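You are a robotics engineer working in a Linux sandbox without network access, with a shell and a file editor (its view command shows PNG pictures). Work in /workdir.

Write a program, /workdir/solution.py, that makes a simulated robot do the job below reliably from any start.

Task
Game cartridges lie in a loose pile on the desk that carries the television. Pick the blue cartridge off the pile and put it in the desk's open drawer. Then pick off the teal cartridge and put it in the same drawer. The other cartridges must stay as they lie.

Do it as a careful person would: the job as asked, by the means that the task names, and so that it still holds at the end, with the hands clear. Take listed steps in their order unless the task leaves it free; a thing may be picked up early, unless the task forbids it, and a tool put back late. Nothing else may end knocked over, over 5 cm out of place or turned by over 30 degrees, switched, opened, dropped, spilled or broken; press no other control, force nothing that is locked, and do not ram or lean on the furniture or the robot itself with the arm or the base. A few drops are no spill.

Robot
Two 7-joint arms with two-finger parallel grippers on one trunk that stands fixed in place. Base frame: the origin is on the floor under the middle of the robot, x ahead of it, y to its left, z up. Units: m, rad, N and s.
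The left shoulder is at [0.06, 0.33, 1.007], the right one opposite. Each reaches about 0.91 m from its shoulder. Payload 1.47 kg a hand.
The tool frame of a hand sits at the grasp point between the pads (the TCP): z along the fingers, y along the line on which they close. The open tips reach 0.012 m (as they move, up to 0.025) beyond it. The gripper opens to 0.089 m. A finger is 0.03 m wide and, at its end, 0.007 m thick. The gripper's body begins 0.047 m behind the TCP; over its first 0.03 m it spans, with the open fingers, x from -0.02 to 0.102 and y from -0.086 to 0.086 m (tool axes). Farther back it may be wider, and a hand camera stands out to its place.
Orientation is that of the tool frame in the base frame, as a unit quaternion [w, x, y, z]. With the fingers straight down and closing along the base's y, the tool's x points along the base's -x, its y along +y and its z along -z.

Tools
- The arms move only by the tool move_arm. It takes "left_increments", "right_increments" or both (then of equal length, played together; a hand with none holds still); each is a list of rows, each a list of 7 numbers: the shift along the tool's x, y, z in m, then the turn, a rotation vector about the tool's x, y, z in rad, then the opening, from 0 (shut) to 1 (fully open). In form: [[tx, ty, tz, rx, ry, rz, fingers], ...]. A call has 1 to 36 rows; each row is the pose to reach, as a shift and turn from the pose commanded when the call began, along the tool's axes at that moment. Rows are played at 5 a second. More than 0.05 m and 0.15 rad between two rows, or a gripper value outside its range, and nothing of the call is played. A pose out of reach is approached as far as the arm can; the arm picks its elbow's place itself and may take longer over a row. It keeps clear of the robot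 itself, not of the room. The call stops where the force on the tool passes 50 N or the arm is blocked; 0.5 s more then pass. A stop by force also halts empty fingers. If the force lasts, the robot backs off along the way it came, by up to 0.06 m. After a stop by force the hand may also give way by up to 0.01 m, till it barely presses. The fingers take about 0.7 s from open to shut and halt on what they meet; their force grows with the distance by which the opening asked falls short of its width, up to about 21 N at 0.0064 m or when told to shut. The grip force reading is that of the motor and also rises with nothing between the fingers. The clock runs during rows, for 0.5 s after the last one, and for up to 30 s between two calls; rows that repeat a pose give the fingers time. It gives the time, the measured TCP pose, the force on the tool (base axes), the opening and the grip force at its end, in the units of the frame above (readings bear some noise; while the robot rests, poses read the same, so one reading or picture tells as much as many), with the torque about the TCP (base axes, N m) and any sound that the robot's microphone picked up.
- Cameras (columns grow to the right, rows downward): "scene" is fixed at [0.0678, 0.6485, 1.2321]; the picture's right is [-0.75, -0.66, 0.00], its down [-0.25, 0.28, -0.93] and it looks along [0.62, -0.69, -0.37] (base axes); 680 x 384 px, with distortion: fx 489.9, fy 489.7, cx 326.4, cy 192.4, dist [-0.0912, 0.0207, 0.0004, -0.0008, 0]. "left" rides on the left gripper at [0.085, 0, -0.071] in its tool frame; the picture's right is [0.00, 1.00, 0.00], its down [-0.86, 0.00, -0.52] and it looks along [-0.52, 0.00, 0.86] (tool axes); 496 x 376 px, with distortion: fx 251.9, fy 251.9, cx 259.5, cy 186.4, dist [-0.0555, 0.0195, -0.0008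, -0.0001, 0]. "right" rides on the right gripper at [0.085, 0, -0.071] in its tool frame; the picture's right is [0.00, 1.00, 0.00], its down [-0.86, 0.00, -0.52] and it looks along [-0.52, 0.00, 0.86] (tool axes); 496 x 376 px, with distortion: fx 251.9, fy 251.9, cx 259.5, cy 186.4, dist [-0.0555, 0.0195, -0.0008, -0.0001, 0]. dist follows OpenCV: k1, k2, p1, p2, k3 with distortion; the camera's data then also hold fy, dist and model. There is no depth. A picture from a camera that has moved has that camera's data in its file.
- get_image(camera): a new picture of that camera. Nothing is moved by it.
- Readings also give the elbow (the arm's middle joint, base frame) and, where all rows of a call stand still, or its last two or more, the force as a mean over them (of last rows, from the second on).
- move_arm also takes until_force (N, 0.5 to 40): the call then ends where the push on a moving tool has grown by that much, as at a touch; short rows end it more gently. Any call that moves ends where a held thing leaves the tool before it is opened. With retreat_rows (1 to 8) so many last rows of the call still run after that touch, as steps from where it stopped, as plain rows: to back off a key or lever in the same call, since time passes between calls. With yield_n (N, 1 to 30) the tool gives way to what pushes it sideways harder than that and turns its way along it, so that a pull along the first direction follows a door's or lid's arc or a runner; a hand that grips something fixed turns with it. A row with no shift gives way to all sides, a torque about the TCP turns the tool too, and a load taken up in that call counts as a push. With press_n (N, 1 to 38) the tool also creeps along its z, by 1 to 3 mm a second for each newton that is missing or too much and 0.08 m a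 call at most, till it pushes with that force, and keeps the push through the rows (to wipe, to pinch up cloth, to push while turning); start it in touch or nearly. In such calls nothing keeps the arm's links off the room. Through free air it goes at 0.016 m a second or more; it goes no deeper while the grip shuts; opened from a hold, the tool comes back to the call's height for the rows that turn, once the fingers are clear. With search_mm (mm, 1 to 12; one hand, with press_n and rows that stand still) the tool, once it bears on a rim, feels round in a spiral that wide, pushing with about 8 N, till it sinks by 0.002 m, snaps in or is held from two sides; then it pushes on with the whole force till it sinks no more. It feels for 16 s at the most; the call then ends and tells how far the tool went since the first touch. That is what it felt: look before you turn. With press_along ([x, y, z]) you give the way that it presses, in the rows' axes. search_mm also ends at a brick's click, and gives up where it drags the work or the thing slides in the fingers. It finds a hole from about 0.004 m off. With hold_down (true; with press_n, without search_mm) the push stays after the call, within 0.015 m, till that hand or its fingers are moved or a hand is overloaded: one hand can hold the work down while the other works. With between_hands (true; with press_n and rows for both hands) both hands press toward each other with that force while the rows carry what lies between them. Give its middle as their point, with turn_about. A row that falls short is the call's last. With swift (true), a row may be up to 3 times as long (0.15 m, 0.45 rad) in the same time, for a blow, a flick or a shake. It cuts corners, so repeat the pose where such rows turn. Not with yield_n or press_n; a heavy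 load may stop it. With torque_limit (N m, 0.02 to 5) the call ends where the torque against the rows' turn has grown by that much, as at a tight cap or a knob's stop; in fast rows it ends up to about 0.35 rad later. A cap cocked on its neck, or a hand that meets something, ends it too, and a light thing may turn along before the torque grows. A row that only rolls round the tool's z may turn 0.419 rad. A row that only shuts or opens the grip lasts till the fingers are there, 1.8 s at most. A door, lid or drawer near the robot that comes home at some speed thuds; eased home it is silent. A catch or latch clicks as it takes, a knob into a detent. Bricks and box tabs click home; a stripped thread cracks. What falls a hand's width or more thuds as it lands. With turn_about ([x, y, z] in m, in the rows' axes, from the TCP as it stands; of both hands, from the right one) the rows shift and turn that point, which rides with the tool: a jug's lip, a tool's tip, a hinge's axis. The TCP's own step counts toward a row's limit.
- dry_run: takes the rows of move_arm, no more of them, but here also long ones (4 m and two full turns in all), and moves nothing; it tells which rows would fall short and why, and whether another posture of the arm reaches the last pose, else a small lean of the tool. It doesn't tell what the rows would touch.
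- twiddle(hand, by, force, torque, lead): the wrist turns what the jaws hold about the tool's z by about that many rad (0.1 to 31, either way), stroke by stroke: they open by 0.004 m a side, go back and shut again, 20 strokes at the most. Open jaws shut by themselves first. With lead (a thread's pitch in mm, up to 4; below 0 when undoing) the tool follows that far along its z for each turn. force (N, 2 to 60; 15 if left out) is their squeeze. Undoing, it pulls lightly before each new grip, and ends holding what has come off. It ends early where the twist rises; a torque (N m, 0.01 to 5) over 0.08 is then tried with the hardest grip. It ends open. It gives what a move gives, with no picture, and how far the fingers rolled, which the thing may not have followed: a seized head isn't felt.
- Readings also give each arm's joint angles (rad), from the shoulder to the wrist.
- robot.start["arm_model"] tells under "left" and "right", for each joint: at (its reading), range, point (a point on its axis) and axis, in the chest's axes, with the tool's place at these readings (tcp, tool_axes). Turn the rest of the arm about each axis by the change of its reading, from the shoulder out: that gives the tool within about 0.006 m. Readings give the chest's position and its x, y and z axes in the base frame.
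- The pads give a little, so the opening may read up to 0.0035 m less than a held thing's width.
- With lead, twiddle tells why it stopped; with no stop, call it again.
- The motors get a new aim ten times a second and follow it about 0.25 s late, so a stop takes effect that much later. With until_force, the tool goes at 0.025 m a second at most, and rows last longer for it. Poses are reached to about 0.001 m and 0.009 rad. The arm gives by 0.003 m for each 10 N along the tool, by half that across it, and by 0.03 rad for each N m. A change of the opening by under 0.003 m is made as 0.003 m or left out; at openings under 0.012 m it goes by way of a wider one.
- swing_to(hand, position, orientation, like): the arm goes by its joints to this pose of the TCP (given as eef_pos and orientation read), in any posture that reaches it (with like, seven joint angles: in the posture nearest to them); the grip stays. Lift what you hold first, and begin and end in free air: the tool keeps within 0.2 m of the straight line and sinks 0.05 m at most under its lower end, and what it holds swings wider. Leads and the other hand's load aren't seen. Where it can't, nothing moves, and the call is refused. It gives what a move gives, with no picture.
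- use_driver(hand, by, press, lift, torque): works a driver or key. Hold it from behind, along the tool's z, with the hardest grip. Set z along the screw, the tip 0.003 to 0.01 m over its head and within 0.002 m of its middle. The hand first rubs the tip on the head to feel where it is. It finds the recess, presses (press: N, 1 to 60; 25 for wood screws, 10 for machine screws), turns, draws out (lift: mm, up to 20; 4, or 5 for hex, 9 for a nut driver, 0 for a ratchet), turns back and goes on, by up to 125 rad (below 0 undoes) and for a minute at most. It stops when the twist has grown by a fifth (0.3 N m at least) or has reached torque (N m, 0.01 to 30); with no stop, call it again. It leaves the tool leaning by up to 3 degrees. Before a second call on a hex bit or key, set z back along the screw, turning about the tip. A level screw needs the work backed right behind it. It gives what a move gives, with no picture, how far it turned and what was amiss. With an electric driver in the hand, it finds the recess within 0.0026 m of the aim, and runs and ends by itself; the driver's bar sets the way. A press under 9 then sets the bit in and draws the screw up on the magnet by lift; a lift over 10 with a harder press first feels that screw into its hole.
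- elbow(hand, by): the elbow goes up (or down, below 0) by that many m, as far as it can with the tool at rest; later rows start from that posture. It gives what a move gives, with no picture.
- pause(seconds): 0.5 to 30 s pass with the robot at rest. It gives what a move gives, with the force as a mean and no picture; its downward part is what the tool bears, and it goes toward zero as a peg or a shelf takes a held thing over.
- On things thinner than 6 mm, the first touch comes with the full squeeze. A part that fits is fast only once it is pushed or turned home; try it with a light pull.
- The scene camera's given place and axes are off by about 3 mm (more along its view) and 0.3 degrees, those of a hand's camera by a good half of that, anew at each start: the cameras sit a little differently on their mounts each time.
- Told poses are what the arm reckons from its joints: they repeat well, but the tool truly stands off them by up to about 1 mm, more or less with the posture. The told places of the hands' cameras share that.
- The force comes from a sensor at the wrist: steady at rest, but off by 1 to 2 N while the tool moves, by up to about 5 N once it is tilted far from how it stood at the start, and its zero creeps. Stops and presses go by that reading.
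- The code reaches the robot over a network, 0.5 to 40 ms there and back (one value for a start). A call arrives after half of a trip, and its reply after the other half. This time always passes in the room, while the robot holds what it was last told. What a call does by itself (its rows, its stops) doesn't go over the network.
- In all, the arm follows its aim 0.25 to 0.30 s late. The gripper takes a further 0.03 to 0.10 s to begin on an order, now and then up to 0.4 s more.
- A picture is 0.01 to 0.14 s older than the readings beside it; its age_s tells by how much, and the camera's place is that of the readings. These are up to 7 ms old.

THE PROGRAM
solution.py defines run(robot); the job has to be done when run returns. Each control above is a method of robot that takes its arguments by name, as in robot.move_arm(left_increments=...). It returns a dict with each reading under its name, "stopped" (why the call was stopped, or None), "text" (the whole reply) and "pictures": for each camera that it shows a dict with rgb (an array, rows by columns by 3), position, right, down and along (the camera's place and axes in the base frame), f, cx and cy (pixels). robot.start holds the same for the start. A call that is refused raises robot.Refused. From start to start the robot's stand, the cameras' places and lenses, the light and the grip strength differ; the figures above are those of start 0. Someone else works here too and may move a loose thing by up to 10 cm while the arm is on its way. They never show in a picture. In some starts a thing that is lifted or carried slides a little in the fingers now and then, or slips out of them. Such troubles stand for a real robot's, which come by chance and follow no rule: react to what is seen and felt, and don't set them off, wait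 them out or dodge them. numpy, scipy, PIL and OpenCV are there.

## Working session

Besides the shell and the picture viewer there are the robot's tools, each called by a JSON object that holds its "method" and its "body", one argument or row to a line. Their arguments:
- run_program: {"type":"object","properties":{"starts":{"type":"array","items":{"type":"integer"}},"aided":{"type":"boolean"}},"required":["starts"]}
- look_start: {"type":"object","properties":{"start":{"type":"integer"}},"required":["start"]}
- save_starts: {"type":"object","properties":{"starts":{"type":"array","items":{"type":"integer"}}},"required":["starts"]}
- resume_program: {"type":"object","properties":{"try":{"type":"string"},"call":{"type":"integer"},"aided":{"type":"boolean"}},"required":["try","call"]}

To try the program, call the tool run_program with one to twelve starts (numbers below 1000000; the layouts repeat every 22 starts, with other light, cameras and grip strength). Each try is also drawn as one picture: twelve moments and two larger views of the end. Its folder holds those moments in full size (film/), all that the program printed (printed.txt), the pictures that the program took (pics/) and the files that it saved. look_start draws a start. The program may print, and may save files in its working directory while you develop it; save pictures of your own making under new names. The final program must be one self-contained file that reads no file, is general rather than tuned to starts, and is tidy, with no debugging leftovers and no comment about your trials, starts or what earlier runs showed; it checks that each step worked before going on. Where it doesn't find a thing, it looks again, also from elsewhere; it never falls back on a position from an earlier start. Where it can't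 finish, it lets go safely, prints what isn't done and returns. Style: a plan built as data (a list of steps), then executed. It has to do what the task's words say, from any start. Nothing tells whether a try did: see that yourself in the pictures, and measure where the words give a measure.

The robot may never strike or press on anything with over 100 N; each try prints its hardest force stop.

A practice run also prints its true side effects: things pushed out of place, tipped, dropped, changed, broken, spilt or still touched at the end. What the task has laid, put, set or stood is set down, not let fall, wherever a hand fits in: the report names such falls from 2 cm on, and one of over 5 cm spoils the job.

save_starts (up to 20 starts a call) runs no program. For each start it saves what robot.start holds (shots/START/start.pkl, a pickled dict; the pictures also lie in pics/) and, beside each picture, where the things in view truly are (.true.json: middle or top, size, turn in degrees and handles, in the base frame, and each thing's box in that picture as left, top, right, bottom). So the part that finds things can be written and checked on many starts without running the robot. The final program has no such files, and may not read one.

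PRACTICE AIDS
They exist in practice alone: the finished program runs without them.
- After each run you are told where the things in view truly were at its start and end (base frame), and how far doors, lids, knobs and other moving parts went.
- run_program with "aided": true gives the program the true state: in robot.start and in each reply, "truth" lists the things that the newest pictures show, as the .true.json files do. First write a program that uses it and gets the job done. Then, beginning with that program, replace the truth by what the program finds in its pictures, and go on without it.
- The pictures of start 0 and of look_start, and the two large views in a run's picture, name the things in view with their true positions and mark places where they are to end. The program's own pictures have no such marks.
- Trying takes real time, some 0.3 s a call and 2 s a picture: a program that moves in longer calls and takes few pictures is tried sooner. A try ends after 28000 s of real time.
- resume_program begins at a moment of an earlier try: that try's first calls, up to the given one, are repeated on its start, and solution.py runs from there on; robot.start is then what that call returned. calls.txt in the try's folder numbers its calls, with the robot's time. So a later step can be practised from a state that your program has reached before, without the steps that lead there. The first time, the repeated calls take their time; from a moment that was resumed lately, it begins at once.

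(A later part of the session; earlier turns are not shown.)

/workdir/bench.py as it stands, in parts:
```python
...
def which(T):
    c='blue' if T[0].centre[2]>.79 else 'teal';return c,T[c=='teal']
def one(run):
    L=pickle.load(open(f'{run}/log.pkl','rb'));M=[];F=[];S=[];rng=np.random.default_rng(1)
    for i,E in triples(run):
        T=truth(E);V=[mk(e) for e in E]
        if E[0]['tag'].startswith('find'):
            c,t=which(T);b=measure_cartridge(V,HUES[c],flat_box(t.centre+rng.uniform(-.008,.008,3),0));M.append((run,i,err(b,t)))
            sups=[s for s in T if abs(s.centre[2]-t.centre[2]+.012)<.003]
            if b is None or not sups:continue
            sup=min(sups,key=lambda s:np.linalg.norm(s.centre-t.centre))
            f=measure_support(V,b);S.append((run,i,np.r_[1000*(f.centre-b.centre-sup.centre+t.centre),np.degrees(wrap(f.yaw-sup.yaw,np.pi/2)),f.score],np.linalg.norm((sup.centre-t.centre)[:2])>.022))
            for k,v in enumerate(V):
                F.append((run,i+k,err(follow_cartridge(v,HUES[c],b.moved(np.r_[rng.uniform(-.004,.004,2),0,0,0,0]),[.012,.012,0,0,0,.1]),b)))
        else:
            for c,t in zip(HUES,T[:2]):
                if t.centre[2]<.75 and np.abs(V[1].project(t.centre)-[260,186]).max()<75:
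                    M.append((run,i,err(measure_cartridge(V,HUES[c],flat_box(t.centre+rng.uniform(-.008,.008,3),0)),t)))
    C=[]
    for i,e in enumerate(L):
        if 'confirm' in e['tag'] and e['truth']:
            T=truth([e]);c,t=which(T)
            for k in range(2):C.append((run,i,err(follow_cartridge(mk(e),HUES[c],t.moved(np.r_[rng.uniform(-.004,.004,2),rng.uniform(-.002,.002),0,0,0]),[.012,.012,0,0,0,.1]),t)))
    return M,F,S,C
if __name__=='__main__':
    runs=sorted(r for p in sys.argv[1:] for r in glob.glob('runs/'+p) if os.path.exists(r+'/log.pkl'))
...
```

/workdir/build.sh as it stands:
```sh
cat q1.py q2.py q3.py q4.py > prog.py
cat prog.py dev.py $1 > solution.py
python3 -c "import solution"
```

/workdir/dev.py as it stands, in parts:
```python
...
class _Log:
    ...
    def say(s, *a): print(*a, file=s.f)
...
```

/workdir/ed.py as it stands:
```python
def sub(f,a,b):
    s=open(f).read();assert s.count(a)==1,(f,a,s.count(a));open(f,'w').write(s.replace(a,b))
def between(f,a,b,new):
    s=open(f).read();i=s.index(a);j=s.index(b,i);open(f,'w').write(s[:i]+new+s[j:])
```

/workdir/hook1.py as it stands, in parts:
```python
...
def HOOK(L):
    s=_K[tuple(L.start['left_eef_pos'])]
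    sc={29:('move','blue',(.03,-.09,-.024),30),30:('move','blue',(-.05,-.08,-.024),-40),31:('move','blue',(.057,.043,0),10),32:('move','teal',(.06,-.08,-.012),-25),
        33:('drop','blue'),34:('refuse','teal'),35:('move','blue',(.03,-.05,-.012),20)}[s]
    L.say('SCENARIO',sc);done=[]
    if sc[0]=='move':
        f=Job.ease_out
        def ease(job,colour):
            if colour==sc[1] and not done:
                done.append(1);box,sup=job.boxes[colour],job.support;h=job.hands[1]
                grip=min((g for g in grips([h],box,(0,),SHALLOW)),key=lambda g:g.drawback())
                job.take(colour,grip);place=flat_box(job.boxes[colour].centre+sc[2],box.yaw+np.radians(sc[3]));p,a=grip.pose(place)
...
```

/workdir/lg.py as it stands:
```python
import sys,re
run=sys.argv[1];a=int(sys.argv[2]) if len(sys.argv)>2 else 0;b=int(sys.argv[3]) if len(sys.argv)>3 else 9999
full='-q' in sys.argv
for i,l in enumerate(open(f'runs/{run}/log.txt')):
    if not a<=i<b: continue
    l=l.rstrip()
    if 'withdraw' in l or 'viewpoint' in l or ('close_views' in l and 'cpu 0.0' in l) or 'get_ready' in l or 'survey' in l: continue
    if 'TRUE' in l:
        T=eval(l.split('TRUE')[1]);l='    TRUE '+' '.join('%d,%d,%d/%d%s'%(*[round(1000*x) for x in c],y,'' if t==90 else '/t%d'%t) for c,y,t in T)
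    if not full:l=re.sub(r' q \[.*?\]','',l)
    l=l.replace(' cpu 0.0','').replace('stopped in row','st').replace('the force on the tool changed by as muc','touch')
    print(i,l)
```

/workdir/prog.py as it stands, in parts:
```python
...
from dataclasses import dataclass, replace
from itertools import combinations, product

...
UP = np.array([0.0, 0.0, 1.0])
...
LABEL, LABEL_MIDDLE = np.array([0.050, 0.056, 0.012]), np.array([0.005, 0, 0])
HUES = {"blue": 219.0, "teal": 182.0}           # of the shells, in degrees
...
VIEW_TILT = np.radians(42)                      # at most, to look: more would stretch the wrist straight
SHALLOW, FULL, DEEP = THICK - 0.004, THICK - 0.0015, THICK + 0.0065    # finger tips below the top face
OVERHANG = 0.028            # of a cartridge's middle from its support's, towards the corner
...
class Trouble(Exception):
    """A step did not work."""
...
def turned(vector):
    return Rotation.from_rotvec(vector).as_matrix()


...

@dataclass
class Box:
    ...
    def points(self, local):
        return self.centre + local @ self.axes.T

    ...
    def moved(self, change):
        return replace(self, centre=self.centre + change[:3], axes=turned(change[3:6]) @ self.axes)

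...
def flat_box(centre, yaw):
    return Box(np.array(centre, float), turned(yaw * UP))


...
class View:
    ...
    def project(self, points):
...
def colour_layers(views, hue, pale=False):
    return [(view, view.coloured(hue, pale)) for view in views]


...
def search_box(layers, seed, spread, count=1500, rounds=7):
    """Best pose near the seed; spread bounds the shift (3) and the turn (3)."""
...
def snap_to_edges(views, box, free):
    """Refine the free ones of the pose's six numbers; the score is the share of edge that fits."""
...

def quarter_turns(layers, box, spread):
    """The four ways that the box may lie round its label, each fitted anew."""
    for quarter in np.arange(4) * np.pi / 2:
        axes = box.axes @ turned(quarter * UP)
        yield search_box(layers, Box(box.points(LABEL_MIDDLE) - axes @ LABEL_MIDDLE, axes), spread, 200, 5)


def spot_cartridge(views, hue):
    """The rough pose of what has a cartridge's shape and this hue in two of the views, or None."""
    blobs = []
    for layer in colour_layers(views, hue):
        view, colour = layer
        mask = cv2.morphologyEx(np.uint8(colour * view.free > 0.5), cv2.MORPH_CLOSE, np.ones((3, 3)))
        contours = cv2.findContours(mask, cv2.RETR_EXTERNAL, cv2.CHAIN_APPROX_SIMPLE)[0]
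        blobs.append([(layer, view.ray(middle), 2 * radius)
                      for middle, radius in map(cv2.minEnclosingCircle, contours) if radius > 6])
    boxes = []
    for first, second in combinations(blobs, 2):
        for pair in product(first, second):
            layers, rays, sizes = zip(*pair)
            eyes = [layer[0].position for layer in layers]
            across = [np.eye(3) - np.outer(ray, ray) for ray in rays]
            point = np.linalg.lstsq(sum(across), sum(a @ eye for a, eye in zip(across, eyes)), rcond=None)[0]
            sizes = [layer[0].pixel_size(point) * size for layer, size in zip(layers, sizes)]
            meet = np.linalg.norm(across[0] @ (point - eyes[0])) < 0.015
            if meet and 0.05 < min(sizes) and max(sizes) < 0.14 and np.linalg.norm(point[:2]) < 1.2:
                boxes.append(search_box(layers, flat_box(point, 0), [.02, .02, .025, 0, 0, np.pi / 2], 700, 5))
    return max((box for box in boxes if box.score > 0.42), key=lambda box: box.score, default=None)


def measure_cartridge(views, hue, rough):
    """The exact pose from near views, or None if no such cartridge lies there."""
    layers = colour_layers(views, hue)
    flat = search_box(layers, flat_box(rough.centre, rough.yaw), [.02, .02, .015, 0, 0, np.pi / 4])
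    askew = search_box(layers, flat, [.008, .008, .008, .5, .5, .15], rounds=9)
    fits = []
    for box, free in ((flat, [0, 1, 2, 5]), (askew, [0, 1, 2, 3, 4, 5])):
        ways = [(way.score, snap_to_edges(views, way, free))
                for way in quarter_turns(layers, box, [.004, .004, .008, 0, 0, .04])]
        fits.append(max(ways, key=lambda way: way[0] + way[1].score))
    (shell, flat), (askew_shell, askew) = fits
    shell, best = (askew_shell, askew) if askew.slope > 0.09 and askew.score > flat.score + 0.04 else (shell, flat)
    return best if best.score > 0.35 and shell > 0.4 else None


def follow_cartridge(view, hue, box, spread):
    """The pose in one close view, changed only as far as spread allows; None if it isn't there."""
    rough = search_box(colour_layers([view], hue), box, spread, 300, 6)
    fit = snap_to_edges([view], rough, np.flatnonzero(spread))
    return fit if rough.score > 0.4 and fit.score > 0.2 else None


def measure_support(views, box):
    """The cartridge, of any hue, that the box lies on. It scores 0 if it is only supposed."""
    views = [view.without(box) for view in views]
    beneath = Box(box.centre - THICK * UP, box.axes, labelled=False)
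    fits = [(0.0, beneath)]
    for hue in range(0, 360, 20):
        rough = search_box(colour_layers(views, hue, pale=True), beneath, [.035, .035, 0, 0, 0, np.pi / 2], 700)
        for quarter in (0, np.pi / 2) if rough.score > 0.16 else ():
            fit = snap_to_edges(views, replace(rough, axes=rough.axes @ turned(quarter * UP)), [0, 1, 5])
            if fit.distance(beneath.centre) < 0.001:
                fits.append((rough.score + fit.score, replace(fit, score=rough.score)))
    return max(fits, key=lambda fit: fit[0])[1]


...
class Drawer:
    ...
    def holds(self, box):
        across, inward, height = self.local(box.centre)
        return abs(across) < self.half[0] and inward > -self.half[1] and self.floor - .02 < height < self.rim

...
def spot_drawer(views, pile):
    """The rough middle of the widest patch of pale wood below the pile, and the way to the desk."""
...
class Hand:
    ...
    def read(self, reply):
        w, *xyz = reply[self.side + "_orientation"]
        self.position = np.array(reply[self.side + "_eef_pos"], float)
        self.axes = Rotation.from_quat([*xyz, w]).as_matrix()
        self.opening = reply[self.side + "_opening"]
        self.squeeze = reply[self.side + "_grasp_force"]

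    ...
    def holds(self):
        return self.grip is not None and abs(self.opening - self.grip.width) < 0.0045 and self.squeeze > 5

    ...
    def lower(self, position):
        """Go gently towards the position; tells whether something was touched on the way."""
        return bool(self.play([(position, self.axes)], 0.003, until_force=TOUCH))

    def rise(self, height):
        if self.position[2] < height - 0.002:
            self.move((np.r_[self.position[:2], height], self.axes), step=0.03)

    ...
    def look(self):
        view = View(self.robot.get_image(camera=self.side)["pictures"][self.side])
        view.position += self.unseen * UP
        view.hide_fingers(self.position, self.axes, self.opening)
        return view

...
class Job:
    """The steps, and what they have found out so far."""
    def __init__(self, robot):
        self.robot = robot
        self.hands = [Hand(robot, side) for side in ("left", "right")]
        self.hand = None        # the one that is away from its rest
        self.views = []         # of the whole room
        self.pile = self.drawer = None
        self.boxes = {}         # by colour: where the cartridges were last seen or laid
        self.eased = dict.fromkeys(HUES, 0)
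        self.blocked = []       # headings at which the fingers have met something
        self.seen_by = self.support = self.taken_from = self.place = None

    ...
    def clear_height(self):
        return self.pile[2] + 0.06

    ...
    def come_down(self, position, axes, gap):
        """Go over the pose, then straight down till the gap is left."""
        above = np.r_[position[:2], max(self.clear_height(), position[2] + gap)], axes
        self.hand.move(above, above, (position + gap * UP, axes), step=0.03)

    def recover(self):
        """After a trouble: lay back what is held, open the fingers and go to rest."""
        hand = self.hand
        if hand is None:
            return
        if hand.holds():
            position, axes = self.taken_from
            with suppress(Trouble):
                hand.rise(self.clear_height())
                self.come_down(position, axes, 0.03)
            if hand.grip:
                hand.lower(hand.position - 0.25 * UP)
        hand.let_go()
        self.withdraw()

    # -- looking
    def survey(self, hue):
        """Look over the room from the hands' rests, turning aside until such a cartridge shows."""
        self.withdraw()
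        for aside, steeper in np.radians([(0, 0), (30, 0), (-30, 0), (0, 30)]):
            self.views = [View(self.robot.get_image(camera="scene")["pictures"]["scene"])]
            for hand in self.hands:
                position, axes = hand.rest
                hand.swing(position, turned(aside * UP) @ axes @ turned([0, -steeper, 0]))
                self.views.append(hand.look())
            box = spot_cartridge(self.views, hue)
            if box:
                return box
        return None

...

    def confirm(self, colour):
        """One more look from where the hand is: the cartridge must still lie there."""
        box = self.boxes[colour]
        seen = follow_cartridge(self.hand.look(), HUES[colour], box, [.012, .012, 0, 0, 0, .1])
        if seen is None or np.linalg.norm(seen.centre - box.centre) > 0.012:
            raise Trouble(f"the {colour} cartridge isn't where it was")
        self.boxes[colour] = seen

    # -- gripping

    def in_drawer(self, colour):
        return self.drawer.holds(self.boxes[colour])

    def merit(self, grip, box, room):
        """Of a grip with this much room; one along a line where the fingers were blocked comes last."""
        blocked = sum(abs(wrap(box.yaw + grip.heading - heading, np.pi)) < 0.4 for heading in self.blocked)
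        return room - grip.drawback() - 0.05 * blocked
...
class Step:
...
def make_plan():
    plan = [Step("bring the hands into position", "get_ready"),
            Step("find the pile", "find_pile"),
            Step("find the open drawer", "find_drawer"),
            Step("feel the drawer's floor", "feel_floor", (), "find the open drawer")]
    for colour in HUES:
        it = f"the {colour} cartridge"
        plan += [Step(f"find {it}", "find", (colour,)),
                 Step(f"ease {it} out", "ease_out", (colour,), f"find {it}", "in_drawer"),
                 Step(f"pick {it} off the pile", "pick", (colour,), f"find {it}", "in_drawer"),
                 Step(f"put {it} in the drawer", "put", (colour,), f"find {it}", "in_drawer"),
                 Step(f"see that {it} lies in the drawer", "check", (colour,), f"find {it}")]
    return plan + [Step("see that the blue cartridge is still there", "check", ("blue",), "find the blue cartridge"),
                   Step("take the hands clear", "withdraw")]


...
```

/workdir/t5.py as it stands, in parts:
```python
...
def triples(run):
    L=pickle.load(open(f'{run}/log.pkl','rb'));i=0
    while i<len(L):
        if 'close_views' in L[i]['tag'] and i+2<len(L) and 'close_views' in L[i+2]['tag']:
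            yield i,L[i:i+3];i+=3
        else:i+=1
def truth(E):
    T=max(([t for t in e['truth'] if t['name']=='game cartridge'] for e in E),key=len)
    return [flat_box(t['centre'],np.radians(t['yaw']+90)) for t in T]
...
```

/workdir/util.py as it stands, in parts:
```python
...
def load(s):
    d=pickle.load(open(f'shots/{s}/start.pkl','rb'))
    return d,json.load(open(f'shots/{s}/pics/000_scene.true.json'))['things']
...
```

```bash
cd /workdir && python3 - <<'E'
from ed import *
between('q1.py','def quarter_turns(','def spot_cartridge','''def quarter_turns(layers, box, spread):
    """The four ways that the box may lie round its label, each fitted anew."""
    middle = LABEL_MIDDLE * box.labelled
    for quarter in np.arange(4) * np.pi / 2:
        axes = box.axes @ turned(quarter * UP)
        yield search_box(layers, replace(box, centre=box.points(middle) - axes @ middle, axes=axes), spread, 200, 5)


''')
between('q1.py','def measure_cartridge(','def follow_cartridge','''def measure_cartridge(views, hue, rough, labelled=True):
    """The exact pose from near views, face up or else face down; None if no such cartridge lies there."""
    layers = colour_layers(views, hue)
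    start = replace(flat_box(rough.centre, rough.yaw), labelled=labelled)
    flat = search_box(layers, start, [.02, .02, .015, 0, 0, np.pi / 4])
    askew = search_box(layers, flat, [.008, .008, .008, .5, .5, .15], rounds=9)
    fits = []
    for box, free in ((flat, [0, 1, 2, 5]), (askew, [0, 1, 2, 3, 4, 5])):
        ways = [(way.score, snap_to_edges(views, way, free))
                for way in quarter_turns(layers, box, [.004, .004, .008, 0, 0, .04])]
        fits.append(max(ways, key=lambda way: way[0] + way[1].score))
    (_, flat), (_, askew) = fits
    shell, best = fits[askew.slope > 0.09 and askew.score > flat.score + 0.04]
    #DBG
    if shell > 0.55 and best.score > 0.55:
        return best
    return measure_cartridge(views, hue, rough, False) if labelled else None


''')
E
sh build.sh; cat > t14.py <<'E'
from bench import *
import prog
src=open('prog.py').read().replace('    #DBG\n','    return shell,best\n');G={};exec(compile(src.replace('@dataclass','@dataclass'),'p','exec'),prog.__dict__)
def fol(v,hue,box):
    sp=[.012,.012,0,0,0,.1];r=prog.search_box(prog.colour_layers([v],hue),box,sp,300,6);return r.score,prog.snap_to_edges([v],r,np.flatnonzero(sp)).score
def one(run):
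    L=pickle.load(open(f'{run}/log.pkl','rb'));R=[];rng=np.random.default_rng(1)
    for i,e in enumerate(L):
        if 'confirm' in e['tag'] and e['truth']:
            T=truth([e]);c,t=which(T);v=mk(e);t=prog.flat_box(t.centre,t.yaw)
            R.append(('follow true',*fol(v,HUES[c],t.moved(np.r_[rng.uniform(-.004,.004,2),rng.uniform(-.003,.003),0,0,0]))))
            R.append(('follow false',*fol(v,HUES['teal' if c=='blue' else 'blue'],t.moved(np.r_[0,0,.012*(c=='teal')*rng.integers(2),0,0,0]))))
    for i,E in triples(run):
        T=truth(E);V=[mk(e) for e in E]
        if E[0]['tag'].startswith('find'):
            c,t=which(T);oc='teal' if c=='blue' else 'blue'
        else:
            c,t=min(((c,t) for c,t in zip(HUES,T[:2])),key=lambda a:np.abs(V[1].project(a[1].centre)-[260,186]).max());oc=None
        for lab in (True,False):
            s,b=prog.measure_cartridge(V,HUES[c],t,lab);R.append((f'measure true {lab}',s,b.score))
            if oc and i>10:
                s,b=prog.measure_cartridge(V,HUES[oc],t,lab);R.append((f'measure false {lab}',s,b.score))
    return R
if __name__=='__main__':
    R=sum(Pool().map(one,sorted(glob.glob('runs/012_*')),1),[])
    for k in sorted({r[0] for r in R}):
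        X=np.array([r[1:] for r in R if r[0]==k]);print(k,len(X),'shell',np.percentile(X[:,0],[0,5,50,95,100]).round(2),'edge',np.percentile(X[:,1],[0,5,50,95,100]).round(2),'sum',np.percentile(X.sum(1),[0,100]).round(2))
E
time python3 t14.py
```

```text
follow false 82 shell [0.03 0.04 0.29 0.36 0.38] edge [0.11 0.15 0.23 0.46 0.51] sum [0.19 0.86]
follow true 82 shell [0.93 0.94 0.99 1.   1.  ] edge [0.28 0.38 0.59 0.91 0.95] sum [1.22 1.95]
measure false False 31 shell [0.36 0.42 0.5  0.54 0.54] edge [0.4  0.43 0.52 0.61 0.74] sum [0.82 1.22]
measure false True 31 shell [0.29 0.29 0.36 0.46 0.48] edge [0.25 0.32 0.42 0.49 0.52] sum [0.56 0.98]
measure true False 71 shell [0.76 0.77 0.86 0.99 1.  ] edge [0.62 0.8  0.88 0.97 1.  ] sum [1.53 1.9 ]
measure true True 71 shell [0.93 0.98 1.04 1.09 1.11] edge [0.74 0.84 0.92 0.98 1.  ] sum [1.83 2.05]
real	2m21.924s
user	4m35.359s
sys	0m2.626s
```

```bash
cd /workdir && python3 - <<'E'
from ed import *
sub('q1.py','    #DBG\n','')
sub('q1.py','if shell > 0.55 and best.score > 0.55:','if shell > 0.68 and best.score > 0.5:')
between('q1.py','def follow_cartridge(','def measure_support','''def follow_cartridge(view, hue, box):
    """The pose in one close view, at the same height and slope; None if the cartridge isn't there."""
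    rough = search_box(colour_layers([view], hue), box, [.012, .012, 0, 0, 0, .1], 300, 6)
    fit = snap_to_edges([view], rough, [0, 1, 5])
    return fit if rough.score > 0.62 and np.linalg.norm(fit.centre - box.centre) < 0.012 else None


''')
between('q4.py','    def confirm(self, colour):','    # -- gripping','''    def confirm(self, colour):
        """One more look from where the hand is: the cartridge must still lie there."""
        box = follow_cartridge(self.hand.look(), HUES[colour], self.boxes[colour])
        if box is None:
            raise Trouble(f"the {colour} cartridge isn't where it was")
        self.boxes[colour] = box

''')
sub('q4.py','''        if hand.holds():
            position, axes = self.taken_from
            with suppress(Trouble):
                hand.rise(self.clear_height())
                self.come_down(position, axes, 0.03)
            if hand.grip:
                hand.lower(hand.position - 0.25 * UP)
''','''        with suppress(Trouble):
            if hand.holds():
                hand.rise(self.clear_height())
                self.come_down(*self.taken_from, 0.03)
        with suppress(Trouble):
            if hand.holds():
                hand.lower(hand.position - 0.25 * UP)
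''')
sub('q1.py','from itertools import combinations, product','from itertools import combinations, cycle, islice, product')
sub('q1.py','SHALLOW, FULL, DEEP =','''GLANCES = np.radians([(0, 0), (25, 0), (-25, 0), (0, 25)])    # of a resting hand: aside and downwards
SHALLOW, FULL, DEEP =''')
sub('q4.py','''        self.views = []         # of the whole room
''','''        self.glances = cycle(GLANCES)
        self.views = []         # of the whole room
''')
sub('q4.py','''        """Look over the room from the hands' rests, turning aside until such a cartridge shows."""''','''        """Look over the room from the hands' rests, another way each time, until such a cartridge shows."""''')
sub('q4.py','for aside, steeper in np.radians([(0, 0), (30, 0), (-30, 0), (0, 30)]):','for aside, steeper in islice(self.glances, len(GLANCES)):')
sub('q4.py','''Step("find the open drawer", "find_drawer"),
            Step("feel the drawer's floor", "feel_floor", (), "find the open drawer")]''','''Step("find the open drawer", "find_drawer", (), "find the pile"),
            Step("feel the drawer's floor", "feel_floor", (), "find the pile")]''')
sub('q4.py','''    return plan + [Step("see that the blue cartridge is still there", "check", ("blue",), "find the blue cartridge"),
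                   Step("take the hands clear", "withdraw")]''','''    plan += [Step("see that the blue cartridge is still there", "check", ("blue",), "find the blue cartridge"),
             Step("take the hands clear", "withdraw")]
    return plan''')
sub('bench.py',",[.012,.012,0,0,0,.1]),b)))","),b)))")
sub('bench.py',",[.012,.012,0,0,0,.1]),t)))","),t)))")
s=open('hook1.py').read()
s=s.replace("35:('move','blue',(.03,-.05,-.012),20)}","35:('move','blue',(.03,-.05,-.012),20),36:('nodrawer',3),37:('move','blue',(.057,.043,0),10),38:('nodrawer',1),39:('move','blue',(.02,-.03,0),-10)}")
s+='''    if sc[0]=='nodrawer':
        f=Job.find_drawer
        def fd(job):
            if len(done)<sc[1]:
                done.append(1)
                try:L.say('SPOT',spot_drawer(job.views,job.pile))
                except Trouble as e:L.say('SPOT',e)
                raise Trouble('injected')
            f(job)
        Job.find_drawer=fd
'''
open('hook1.py','w').write(s)
E
sh build.sh hook1.py; awk 'length>118{print FILENAME": "FNR": "length}' prog.py; python3 -m pyflakes prog.py 2>&1 | head
```

```text
python3.13: No module named pyflakes
```

{"method": "run_program", "body": {
  "starts": [36,37,38,39],
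  "aided": true
}}

```text
start 36: the program ran to its end; ended at 282 s after 175 calls; force stops 0; side effects: none; picture: runs/014_start36/film.png
truly, at the start (base frame, m): game cartridge middle [0.772, -0.055, 0.83], turned -45.0 degrees; near maple desk drawer compartment top [0.734, 0.156, 0.678], turned -132.0 degrees; game cartridge middle [0.768, -0.06, 0.818], turned -45.0 degrees; game cartridge middle [0.829, -0.012, 0.818], turned -45.0 degrees
truly, at the end (base frame, m): game cartridge middle [0.797, 0.269, 0.684], turned -43.0 degrees; near maple desk drawer compartment top [0.734, 0.156, 0.678], turned -132.0 degrees; game cartridge middle [0.716, 0.207, 0.684], turned -21.0 degrees; game cartridge middle [0.829, -0.012, 0.818], turned -45.0 degrees
truly, parts that move: near maple desk drawer slides from 0 (shut) to 280 (open) mm: 280 at the start, 280 to 280 on the way, 280 at the end; television power button slides from 0 (shut) to 3 (open) mm: -0 at the start, -0 to -0 on the way, -0 at the end
Could not find the open drawer: injected.
Could not find the open drawer: injected.
Could not find the open drawer: injected.
Could not put the blue cartridge in the drawer: nothing bears the cartridge at the height expected.
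Could not ease the teal cartridge out: the cartridge is no longer between the fingers.
Both cartridges lie in the drawer.

start 37: the program ran to its end; ended at 320 s after 182 calls; force stops 0; side effects: none; picture: runs/014_start37/film.png
truly, at the start (base frame, m): game cartridge middle [0.772, -0.055, 0.83], turned -45.0 degrees; near maple desk drawer compartment top [0.733, 0.157, 0.678], turned -132.0 degrees; game cartridge middle [0.768, -0.059, 0.818], turned -45.0 degrees; game cartridge middle [0.829, -0.012, 0.818], turned -45.0 degrees; game cartridge middle [0.769, -0.072, 0.806], turned -45.0 degrees
truly, at the end (base frame, m): game cartridge middle [0.788, -0.011, 0.83], turned -88.0 degrees; near maple desk drawer compartment top [0.733, 0.157, 0.678], turned -132.0 degrees; game cartridge middle [0.768, -0.06, 0.818], turned -45.0 degrees; game cartridge middle [0.829, -0.012, 0.818], turned -45.0 degrees
truly, parts that move: near maple desk drawer slides from 0 (shut) to 280 (open) mm: 280 at the start, 280 to 280 on the way, 280 at the end; television source button slides from 0 (shut) to 3 (open) mm: -0 at the start, -0 to -0 on the way, -0 at the end; television power button slides from 0 (shut) to 3 (open) mm: -0 at the start, -0 to -0 on the way, -0 at the end
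Could not ease the blue cartridge out: the blue cartridge isn't where it was.
Could not pick the blue cartridge off the pile: the fingers meet something beside the blue cartridge.
Could not ease the blue cartridge out: the left hand didn't get where it should: out of reach.
Could not pick the blue cartridge off the pile: the fingers meet something beside the blue cartridge.
Could not ease the blue cartridge out: the left hand didn't get where it should: out of reach.
Could not find the blue cartridge: the left hand didn't get where it should: out of reach.
Could not ease the blue cartridge out: the left hand didn't get where it should: out of reach.
Could not pick the blue cartridge off the pile: the fingers meet something beside the blue cartridge.
Not done: find the blue cartridge; ease the blue cartridge out; pick the blue cartridge off the pile; put the blue cartridge in the drawer; see that the blue cartridge lies in the drawer; find the teal cartridge; ease the teal cartridge out; pick the teal cartridge off the pile; put the teal cartridge in the drawer; see that the teal cartridge lies in the drawer; see that the blue cartridge is still there; take the hands clear.

start 38: the program ran to its end; ended at 215 s after 130 calls; force stops 0; side effects: none; picture: runs/014_start38/film.png
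truly, at the start (base frame, m): game cartridge middle [0.772, -0.055, 0.83], turned -45.0 degrees; near maple desk drawer compartment top [0.734, 0.156, 0.678], turned -132.0 degrees; game cartridge middle [0.768, -0.06, 0.818], turned -45.0 degrees; game cartridge middle [0.829, -0.012, 0.818], turned -45.0 degrees; game cartridge middle [0.769, -0.072, 0.806], turned -45.0 degrees
truly, at the end (base frame, m): game cartridge middle [0.8, 0.271, 0.684], turned -43.0 degrees; near maple desk drawer compartment top [0.734, 0.156, 0.678], turned -132.0 degrees; game cartridge middle [0.74, 0.204, 0.684], turned -44.0 degrees; game cartridge middle [0.829, -0.012, 0.818], turned -45.0 degrees
truly, parts that move: near maple desk drawer slides from 0 (shut) to 280 (open) mm: 280 at the start, 280 to 280 on the way, 280 at the end; television source button slides from 0 (shut) to 3 (open) mm: -0 at the start, -0 to -0 on the way, -0 at the end; television power button slides from 0 (shut) to 3 (open) mm: -0 at the start, -0 to -0 on the way, -0 at the end
Could not find the open drawer: injected.
Both cartridges lie in the drawer.

start 39: the program ran to its end; ended at 214 s after 132 calls; force stops 0; side effects: none; picture: runs/014_start39/film.png
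truly, at the start (base frame, m): game cartridge middle [0.772, -0.055, 0.83], turned -45.0 degrees; near maple desk drawer compartment top [0.734, 0.156, 0.678], turned -132.0 degrees; game cartridge middle [0.768, -0.06, 0.818], turned -45.0 degrees; game cartridge middle [0.829, -0.012, 0.818], turned -45.0 degrees
truly, at the end (base frame, m): game cartridge middle [0.699, 0.181, 0.684], turned -22.0 degrees; near maple desk drawer compartment top [0.734, 0.156, 0.678], turned -132.0 degrees; game cartridge middle [0.799, 0.269, 0.684], turned -44.0 degrees; game cartridge middle [0.832, -0.01, 0.818], turned -44.0 degrees
truly, parts that move: near maple desk drawer slides from 0 (shut) to 280 (open) mm: 280 at the start, 280 to 280 on the way, 280 at the end; television source button slides from 0 (shut) to 3 (open) mm: -0 at the start, -0 to -0 on the way, -0 at the end; television power button slides from 0 (shut) to 3 (open) mm: -0 at the start, -0 to -0 on the way, -0 at the end
Could not ease the blue cartridge out: the cartridge is no longer between the fingers.
Both cartridges lie in the drawer.
```

```bash
cd /workdir && grep -n "SPOT\|measure_drawer\|spot_c" runs/014_start36/log.txt | cut -c1-200; python3 lg.py 014_start36 0 400 | grep -B16 -A14 "TROUBLE put" | grep -v "  pic"| cut -c1-170 | awk '/TRUE/{print substr($0,1,65);next}1'; python3 lg.py 014_start36 0 400 | grep "feel_floor"; echo; python3 lg.py 014_start37 72 330 -q | grep -v "fingers t\|rise t\|  pic\|STEP\|TRUE\|swing" | cut -c1-200 | head -60
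```

```text
13:  > spot_cartridge [0.7689, -0.0563, 0.8322] yaw45.2 sl0.0 sc0.88
14:SPOT (array([0.70767612, 0.17721606, 0.76223512]), np.float64(-0.7382864650058963))
23:  > spot_cartridge [0.7689, -0.0561, 0.8329] yaw45.9 sl0.0 sc0.91
24:SPOT (array([0.7075753 , 0.17727218, 0.76285013]), np.float64(-0.7378904055681211))
33:  > spot_cartridge [0.7687, -0.0571, 0.8309] yaw44.9 sl0.0 sc0.86
34:SPOT (array([0.69086417, 0.15338417, 0.76089625]), np.float64(-0.7454834632646998))
43:  > spot_cartridge [0.7698, -0.0559, 0.8335] yaw46.8 sl0.0 sc0.78
57:  > measure_drawer (array([0.715, 0.171, 0.   ]), array([0.188, 0.108]), np.float64(-41.9), array([0.75 , 0.764, 0.797]))
160:  > spot_cartridge None
118   > follow_cartridge [0.7419, -0.0609, 0.8306] yaw1.3 sl0.0 sc0.74
119   l pick/take t102.5 [0.7281, -0.0606, 0.8622] op 0.0888 0.0 F [0.4, -0.8, -0.3] cpu 0.1
120   l pick/take/lower t104.6 [0.7291, -0.0624, 0.8414] op 0.0888 0.1 F [0.1, -0.6, -0.5]
122   > follow_cartridge [0.741, -0.0606, 0.8306] yaw1.0 sl0.0 sc0.48
123   l pick/take/shut/fingers t106.4 [0.7288, -0.0619, 0.8413] op 0.07 28.1 F [0.8, -0.8, -0.2] cpu 0.1
124     TRUE 743,-60,830/-89 768,-60,818/-45 829,-12,818/-45 769,
125   > take ('left', array([ 0., 52.]), 0.008, np.float64(0.0185), '[0.741, -0.0606, 0.8306] yaw1.0 sl0.0 sc0.48', '[0.799, 0.2675, 0.6908] yaw46.3 sl0.0 sc0.00')
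126   l pick t108.2 [0.7375, -0.0621, 0.8939] op 0.07 28.2 F [0.1, -0.9, -1.0]
127     TRUE 752,-60,869/-88/t97 768,-60,818/-45 829,-12,818/-45 
128 STEP put ('blue',)
129   l put/come_down t112.7 [0.7892, 0.2591, 0.7208] op 0.07 28.1 F [0.1, -0.4, -0.9]
130     TRUE 798,270,694/-44/t103 768,-60,818/-45 829,-12,818/-45
131   l put/set_down/lower t114.0 [0.7896, 0.2585, 0.7175] op 0.07 27.9 F [0.2, -0.5, -0.8] st 4 (left hand): touchh
132     TRUE 799,269,691/-43/t101 768,-60,818/-45 829,-12,818/-45
133 TROUBLE put nothing bears the cartridge at the height expected
134 STEP recover ()
135   l recover/rise t116.1 [0.789, 0.2582, 0.894] op 0.07 28.1 F [0.3, -0.6, -1.1]
136     TRUE 798,269,866/-44/t105 768,-60,818/-45 829,-12,818/-45
137   l recover/come_down t119.7 [0.73, -0.0624, 0.8708] op 0.07 28.4 F [0.5, -0.6, -1.0]
138     TRUE 743,-61,842/-89/t108 768,-60,818/-45 829,-12,818/-45
139   l recover/lower t120.8 [0.7304, -0.0628, 0.8695] op 0.07 27.9 F [0.7, -0.7, -0.7] st 3 (left hand): touchh
140     TRUE 743,-61,841/-89/t107 768,-60,818/-45 829,-12,818/-45
141   l recover/let_go/fingers t122.5 [0.7296, -0.0622, 0.8695] op 0.0888 0.1 F [0.3, -0.7, -0.6]
142     TRUE 742,-60,830/-89 768,-60,818/-45 829,-12,818/-45 769,
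146     TRUE 742,-60,830/-89 768,-60,818/-45 829,-12,818/-45
147 STEP find ('blue',)
150     TRUE 742,-60,830/-89 768,-60,818/-45 829,-12,818/-45 886,
157   > measure_cartridge None
158   > measure_cartridge None
57 STEP feel_floor ()
58   l feel_floor/come_down t33.9 [0.7922, 0.2611, 0.774] op 0.0888 0.0 F [0.4, -0.2, -0.3] cpu 0.4
60   l feel_floor/lower t40.1 [0.7928, 0.2611, 0.6971] op 0.0888 0.2 F [0.2, -0.4, -0.2] st 28 (left hand): touch
61   l feel_floor/rise t42.4 [0.7927, 0.2607, 0.8932] op 0.0888 0.0 F [0.0, -0.3, -0.5]

73 MOVED
78   r ease_out/take/come_down t78.3 [0.7717, -0.0541, 0.8935] op 0.0888 0.0 F [0.4, 0.3, -0.1] q [0.3, 0.7, 0.1, 1.4, 0.6, 0.4, -1.0]
80   > follow_cartridge None
81 TROUBLE take the blue cartridge isn't where it was
82 TROUBLE ease_out the blue cartridge isn't where it was
99   > measure_cartridge None
100   > measure_cartridge None
101   > spot_cartridge [0.8323, -0.009, 0.8287] yaw55.4 sl0.0 sc1.10
102   r find/locate/close_views t95.7 [0.7064, -0.0615, 0.9094] op 0.0888 0.0 F [0.6, 0.1, 0.3] q [0.6, 0.5, -0.2, 1.9, 0.5, 0.1, -0.4] cpu 3.6
110   > measure_cartridge [0.8305, -0.0094, 0.8297] yaw54.9 sl0.0 sc0.92
111   > measure_support [0.8156, -0.0108, 0.8177] yaw44.9 sl0.0 sc0.26
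113   r ease_out/take/come_down t105.4 [0.8295, -0.0109, 0.8911] op 0.0888 0.1 F [0.1, 0.5, -0.4] q [0.3, 1.1, 0.1, 0.8, 0.6, 0.6, -1.0] cpu 4.1
116   > follow_cartridge [0.8292, -0.0099, 0.8297] yaw54.8 sl0.0 sc0.89
118   r ease_out/take/feel_top t108.5 [0.826, -0.0152, 0.8765] op 0.0449 0.1 F [0.1, 0.2, -0.3] q [0.2, 1.1, 0.2, 0.9, 0.6, 0.6, -1.1]
120   r ease_out/take/feel_top/lower t110.5 [0.8267, -0.014, 0.8627] op 0.0449 0.1 F [-0.3, 0.1, 0.5] q [0.2, 1.1, 0.2, 0.9, 0.6, 0.6, -1.1] st 7 (right hand): touch
123   r ease_out/take t115.2 [0.8276, -0.0119, 0.8612] op 0.0888 0.0 F [0.3, 0.1, -0.2] q [0.2, 1.1, 0.2, 0.9, 0.6, 0.6, -1.1]
125   r ease_out/take/lower t116.6 [0.8283, -0.0118, 0.8525] op 0.0888 0.1 F [0.3, 0.2, -0.2] q [0.2, 1.1, 0.2, 0.9, 0.6, 0.6, -1.1]
127   > follow_cartridge [0.8296, -0.0098, 0.83] yaw54.9 sl0.0 sc0.75
130   > take ('right', array([ 0., 44.]), 0, np.float64(0.008), '[0.8296, -0.0098, 0.83] yaw54.9 sl0.0 sc0.75', None)
131   r ease_out t122.2 [0.7859, -0.0113, 0.8597] op 0.07 27.9 F [0.7, 0.0, 0.2] q [1.0, 1.1, -0.8, 1.3, 0.6, 0.3, 0.2]
133   r ease_out/set_down/lower t123.7 [0.7864, -0.0118, 0.8528] op 0.07 27.2 F [0.5, 0.2, 1.3] q [1.0, 1.1, -0.7, 1.3, 0.6, 0.3, 0.2] st 5 (right hand): touch
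145   > measure_cartridge [0.7889, -0.0102, 0.8297] yaw2.1 sl0.0 sc0.90
146   > measure_support [0.8299, -0.0107, 0.8177] yaw45.0 sl0.0 sc0.55
154   l pick/take/come_down t146.6 [0.7813, -0.0111, 0.8813] op 0.0888 0.1 F [1.0, -0.1, -0.6] q [0.9, 1.0, -0.7, 1.2, 0.3, 0.5, 0.5]
156   > follow_cartridge [0.7903, -0.0129, 0.8297] yaw2.2 sl0.0 sc0.75
157   l pick/take t147.9 [0.7817, -0.0139, 0.8612] op 0.0888 0.1 F [1.2, -0.2, -0.5] q [0.9, 1.1, -0.7, 1.2, 0.3, 0.4, 0.5] cpu 0.1
158   l pick/take/lower t150.1 [0.7817, -0.0138, 0.8439] op 0.0888 0.1 F [1.1, -0.4, 0.1] q [0.9, 1.1, -0.7, 1.2, 0.3, 0.4, 0.5] st 7 (left hand): touchh
159 TROUBLE take the fingers meet something beside the blue cartridge
160 TROUBLE pick the fingers meet something beside the blue cartridge
177   > measure_cartridge [0.7888, -0.0101, 0.83] yaw2.1 sl0.0 sc0.92
178   > measure_support [0.8248, -0.0156, 0.818] yaw44.9 sl0.0 sc0.27
186   l ease_out/take/come_down t176.9 [0.783, -0.0045, 0.8985] op 0.0888 0.0 F [-0.6, 0.8, -0.3] q [0.2, 1.3, 0.3, 0.4, 0.6, 1.2, -1.4]
188   > follow_cartridge [0.7875, -0.0124, 0.83] yaw2.3 sl0.0 sc0.89
190   l ease_out/take/feel_top t180.5 [0.7825, -0.0053, 0.8965] op 0.0449 0.1 F [-0.9, 0.8, 0.2] q [0.2, 1.4, 0.3, 0.4, 0.6, 1.2, -1.4]
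191 TROUBLE take the left hand didn't get where it should: out of reach
192 TROUBLE ease_out the left hand didn't get where it should: out of reach
198 TROUBLE recover the left hand didn't get where it should: out of reach
212   > measure_cartridge [0.7887, -0.0102, 0.8301] yaw2.1 sl0.0 sc0.92
213   > measure_support [0.8296, -0.0071, 0.8181] yaw-45.0 sl0.0 sc0.55
222   l pick/take/come_down t210.2 [0.7801, -0.0096, 0.882] op 0.0888 0.0 F [1.0, 0.2, -0.9] q [0.9, 1.0, -0.7, 1.2, 0.3, 0.5, 0.5]
224   > follow_cartridge [0.7902, -0.0132, 0.8301] yaw2.3 sl0.0 sc0.84
225   l pick/take t211.7 [0.7817, -0.0131, 0.8621] op 0.0888 0.0 F [1.1, -0.5, -0.5] q [0.9, 1.1, -0.7, 1.2, 0.3, 0.5, 0.5] cpu 0.1
226   l pick/take/lower t213.9 [0.7819, -0.0143, 0.8442] op 0.0888 0.1 F [0.8, 0.2, 0.5] q [0.9, 1.1, -0.7, 1.2, 0.3, 0.4, 0.5] st 7 (left hand): touchh
228 TROUBLE take the fingers meet something beside the blue cartridge
229 TROUBLE pick the fingers meet something beside the blue cartridge
246   > measure_cartridge [0.7887, -0.0102, 0.8301] yaw2.1 sl0.0 sc0.93
247   > measure_support [0.8247, -0.0156, 0.8181] yaw45.0 sl0.0 sc0.27
255   l ease_out/take/come_down t242.4 [0.785, -0.0041, 0.8994] op 0.0888 0.1 F [-1.1, 1.0, -0.5] q [0.2, 1.3, 0.3, 0.4, 0.6, 1.2, -1.4]
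257   > follow_cartridge [0.7871, -0.0123, 0.8301] yaw2.2 sl0.0 sc0.92
259   l ease_out/take/feel_top t246.1 [0.7842, -0.0055, 0.8973] op 0.0439 0.1 F [-0.6, 1.7, 0.0] q [0.2, 1.3, 0.3, 0.4, 0.6, 1.2, -1.4]
260 TROUBLE take the left hand didn't get where it should: out of reach
261 TROUBLE ease_out the left hand didn't get where it should: out of reach
267 TROUBLE recover the left hand didn't get where it should: out of reach
272 TROUBLE find the left hand didn't get where it should: out of reach
289   > measure_cartridge [0.7888, -0.0102, 0.8301] yaw2.1 sl0.0 sc0.95
290   > measure_support [0.8249, -0.0121, 0.8181] yaw-45.0 sl0.0 sc0.22
298   l ease_out/take/come_down t276.4 [0.7839, -0.0043, 0.8987] op 0.0888 0.0 F [-0.9, 0.9, -0.2] q [0.2, 1.4, 0.3, 0.4, 0.6, 1.2, -1.4]
300   > follow_cartridge [0.7872, -0.0122, 0.8301] yaw2.2 sl0.0 sc0.90
302   l ease_out/take/feel_top t279.9 [0.7836, -0.0039, 0.8957] op 0.0449 0.1 F [-1.0, 1.1, 0.1] q [0.2, 1.4, 0.3, 0.4, 0.6, 1.2, -1.4]
303 TROUBLE take the left hand didn't get where it should: out of reach
```

```bash
cd /workdir && python3 lg.py 014_start39 50 400 | grep -v "fingers t\|rise t\|  pic\|swing\|follow" | cut -c1-170 | awk '/TRUE/{print substr($0,1,85);next}1' | head -90
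```

```text
51   r take/feel_top t53.3 [0.7669, -0.0558, 0.8757] op 0.0444 0.1 F [0.3, -0.9, -0.1]
52   r feel_top/lower t55.1 [0.7684, -0.0551, 0.8635] op 0.0444 0.0 F [0.4, -0.6, 0.2] st 6 (right hand): touch
53     TRUE 773,-55,830/-45 768,-60,818/-45 829,-12,818/-45 769,-72,806/-45 821,-7,80
56   r ease/take t59.4 [0.77, -0.0536, 0.8619] op 0.0888 0.1 F [0.3, -1.0, -0.4]
57   r take/lower t60.8 [0.77, -0.054, 0.853] op 0.0888 0.1 F [0.5, -0.8, -0.2]
61     TRUE 771,-53,830/-45 768,-60,818/-45 829,-12,818/-45 769,-72,806/-45 821,-7,80
62   > take ('right', array([ 0., 40.]), 0, np.float64(0.008), '[0.7709, -0.0542, 0.8304] yaw45.2 sl0.0 sc0.74', None)
63   r <module>/ease t64.2 [0.7912, -0.0848, 0.865] op 0.0581 0.0 F [0.3, -1.0, -0.5] st 5 (right hand): the held thing left the tool; the comma
64     TRUE 820,-115,812/-45 767,-60,818/-45 829,-12,818/-45 769,-72,806/-45 821,-7,8
65 STEP recover ()
70     TRUE 820,-115,812/-45 767,-60,818/-45 829,-12,818/-45
71 STEP find ('blue',)
74     TRUE 820,-115,812/-45 767,-60,818/-45 829,-12,818/-45 769,-72,806/-45 821,-7,8
81   > measure_cartridge None
82   > measure_cartridge None
83   > spot_cartridge [0.8215, -0.1135, 0.8064] yaw44.4 sl0.0 sc0.99
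84   r find/locate/close_views t82.2 [0.691, -0.15, 0.905] op 0.0888 0.1 F [0.5, -1.2, 0.1] cpu 3.5
90   > measure_cartridge [0.8186, -0.1132, 0.8141] yaw45.3 sl12.2 sc0.78
91 STEP ease_out ('blue',)
92 STEP pick ('blue',)
93   r pick/take/come_down t89.7 [0.8215, -0.1157, 0.8725] op 0.0888 0.1 F [0.3, -0.7, -0.2] cpu 2.0
96   r pick/take t91.2 [0.8213, -0.1157, 0.8455] op 0.0888 0.1 F [0.1, -0.7, -0.6] cpu 0.1
97   r pick/take/lower t92.7 [0.8212, -0.116, 0.8331] op 0.0888 0.1 F [0.0, -0.7, -0.4]
101     TRUE 819,-112,813/-44 772,-58,818/-45 831,-10,818/-45 769,-72,806/-45 821,-7,
102   > take ('right', array([ 0., 40.]), 0, np.float64(0.0105), '[0.8185, -0.1133, 0.8141] yaw45.1 sl12.2 sc0.62', '[0.6993, 0.1808, 0.6839] yaw67.6 sl0.0 sc0.00')
103   r pick t96.3 [0.8218, -0.1163, 0.884] op 0.0701 24.8 F [0.0, -0.6, -0.7]
104     TRUE 818,-113,858/-45 772,-57,818/-44 831,-10,818/-45 769,-72,806/-45 821,-7,
105 STEP put ('blue',)
106   r put/come_down t100.9 [0.6982, 0.1804, 0.7222] op 0.0701 24.8 F [-0.1, -0.5, -0.9]
107     TRUE 699,181,694/-22/t89 772,-57,818/-44 831,-10,818/-45 821,-7,806/-45 886,4
108   r put/set_down/lower t102.7 [0.6986, 0.1807, 0.7126] op 0.0701 25.0 F [0.3, -0.5, -0.2] st 7 (right hand): touch
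109     TRUE 699,181,684/-22 772,-57,818/-44 831,-10,818/-45 821,-7,806/-45 886,44,80
112 STEP check ('blue',)
116     TRUE 699,181,684/-22 772,-57,818/-44 831,-10,818/-45
118     TRUE 699,181,684/-22 772,-57,818/-44 831,-10,818/-45 821,-7,806/-45 886,44,80
120     TRUE 699,181,684/-22 772,-57,818/-44 831,-10,818/-45 821,-7,806/-45 769,-72,8
123     TRUE 699,181,684/-22 772,-57,818/-44 831,-10,818/-45 821,-7,806/-45 886,44,80
126     TRUE 699,181,684/-22 772,-57,818/-44 831,-10,818/-45 821,-7,806/-45 769,-72,8
128   > measure_cartridge [0.6979, 0.1807, 0.6838] yaw67.5 sl0.0 sc0.92
129 STEP find ('teal',)
133     TRUE 699,181,684/-22 772,-57,818/-44 831,-10,818/-45
135     TRUE 699,181,684/-22 772,-57,818/-44 831,-10,818/-45 769,-72,806/-45 821,-7,8
142   > measure_cartridge [0.7707, -0.0557, 0.818] yaw45.4 sl0.0 sc0.95
143   > measure_support [0.768, -0.0693, 0.806] yaw44.8 sl0.0 sc0.36
144 STEP ease_out ('teal',)
145   r ease_out/take/come_down t137.0 [0.7708, -0.0557, 0.8795] op 0.0883 0.0 F [0.2, -0.9, -0.4] cpu 4.1
149   r ease_out/take/feel_top t140.2 [0.7671, -0.0583, 0.8656] op 0.0449 0.1 F [-0.1, -1.0, -0.3]
150   r ease_out/take/feel_top/lower t142.3 [0.7683, -0.0594, 0.8514] op 0.0449 0.1 F [0.1, -1.2, 0.3] st 8 (right hand): touch
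151     TRUE 699,181,684/-22 772,-58,818/-45 832,-10,818/-45 769,-72,806/-45 821,-7,8
154   r ease_out/take t146.6 [0.7695, -0.0566, 0.8505] op 0.0888 0.0 F [0.1, -1.0, -0.2]
155   r ease_out/take/lower t147.9 [0.7702, -0.0564, 0.8403] op 0.0888 0.0 F [0.2, -0.8, -0.2]
159     TRUE 699,181,684/-22 771,-56,818/-44 832,-10,818/-44 769,-72,806/-45 821,-7,8
160   > take ('right', array([ 0., 40.]), 0, np.float64(0.008), '[0.7708, -0.0561, 0.8184] yaw45.4 sl0.0 sc0.71', '[0.6993, 0.1808, 0.6839] yaw67.6 sl0.0 sc0.00')
161   r ease_out t153.1 [0.74, -0.0701, 0.8491] op 0.0701 25.0 F [0.5, -1.4, -0.2]
162     TRUE 699,181,684/-22 741,-70,828/-88 832,-10,818/-44 769,-72,806/-45 821,-7,8
163   r ease_out/set_down/lower t154.8 [0.7396, -0.0697, 0.839] op 0.0701 24.8 F [0.3, -1.9, 0.4] st 6 (right hand): touch
164     TRUE 699,181,684/-22 741,-70,818/-88 832,-10,818/-44 769,-72,806/-45 821,-7,8
167 STEP find ('teal',)
174   > measure_cartridge [0.7392, -0.0681, 0.8188] yaw1.9 sl0.0 sc0.86
175   > measure_support [0.7666, -0.0701, 0.8068] yaw45.2 sl0.0 sc0.51
176 STEP pick ('teal',)
180     TRUE 699,181,684/-22 741,-70,818/-88 832,-10,818/-44
182     TRUE 699,181,684/-22 741,-70,818/-88 832,-10,818/-44 769,-72,806/-45 821,-7,8
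183   l pick/take/come_down t177.8 [0.7268, -0.0706, 0.8698] op 0.0888 0.1 F [-0.1, 0.2, 0.4]
186   l pick/take t179.1 [0.7275, -0.0698, 0.8502] op 0.0888 0.1 F [0.1, 0.3, 0.5]
187   l pick/take/lower t181.0 [0.727, -0.0714, 0.8296] op 0.0888 0.1 F [0.1, 0.2, 0.5]
191     TRUE 699,181,684/-22 741,-71,818/-89 832,-10,818/-44 769,-72,806/-45 821,-7,8
192   > take ('left', array([ 0., 48.]), 0.008, np.float64(0.0185), '[0.7386, -0.0701, 0.8188] yaw1.5 sl0.0 sc0.78', '[0.7973, 0.2675, 0.6904] yaw46.5 sl0.0 sc0.00')
193   l pick t184.8 [0.7366, -0.0716, 0.8894] op 0.0701 24.7 F [0.0, 0.3, 0.3]
194     TRUE 699,181,684/-22 751,-71,878/-89 832,-10,818/-44 769,-72,806/-45 821,-7,8
195 STEP put ('teal',)
196   l put/come_down t189.6 [0.7881, 0.2587, 0.7217] op 0.0701 24.6 F [0.3, 0.7, 0.4]
197     TRUE 699,181,684/-22 798,269,710/-43 832,-10,818/-44 886,44,806/-45 821,-7,80
198   l put/set_down/lower t192.1 [0.7894, 0.2589, 0.7014] op 0.0701 25.1 F [0.0, 0.6, 1.0] st 10 (left hand): touch
199     TRUE 699,181,684/-22 799,269,690/-43 832,-10,818/-44 886,44,806/-45 821,-7,80
201     TRUE 699,181,684/-22 799,269,684/-44 832,-10,818/-44 886,44,806/-45 821,-7,80
203 STEP check ('teal',)
210   > measure_cartridge [0.7972, 0.2677, 0.6841] yaw46.1 sl0.0 sc0.92
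211 STEP check ('blue',)
212   l check/locate/close_views t205.2 [0.5657, 0.2116, 0.9052] op 0.0888 0.1 F [-0.1, 0.4, 0.7] cpu 1.3
213     TRUE 699,181,684/-22 799,269,684/-44 832,-10,818/-44 821,-7,806/-45 769,-72,8
216     TRUE 699,181,684/-22 799,269,684/-44 832,-10,818/-44 821,-7,806/-45 886,44,80
219     TRUE 699,181,684/-22 799,269,684/-44 832,-10,818/-44 821,-7,806/-45 769,-72,8
221   > measure_cartridge [0.6977, 0.1803, 0.6843] yaw67.5 sl0.0 sc0.91
225     TRUE 699,181,684/-22 799,269,684/-44 832,-10,818/-44
```

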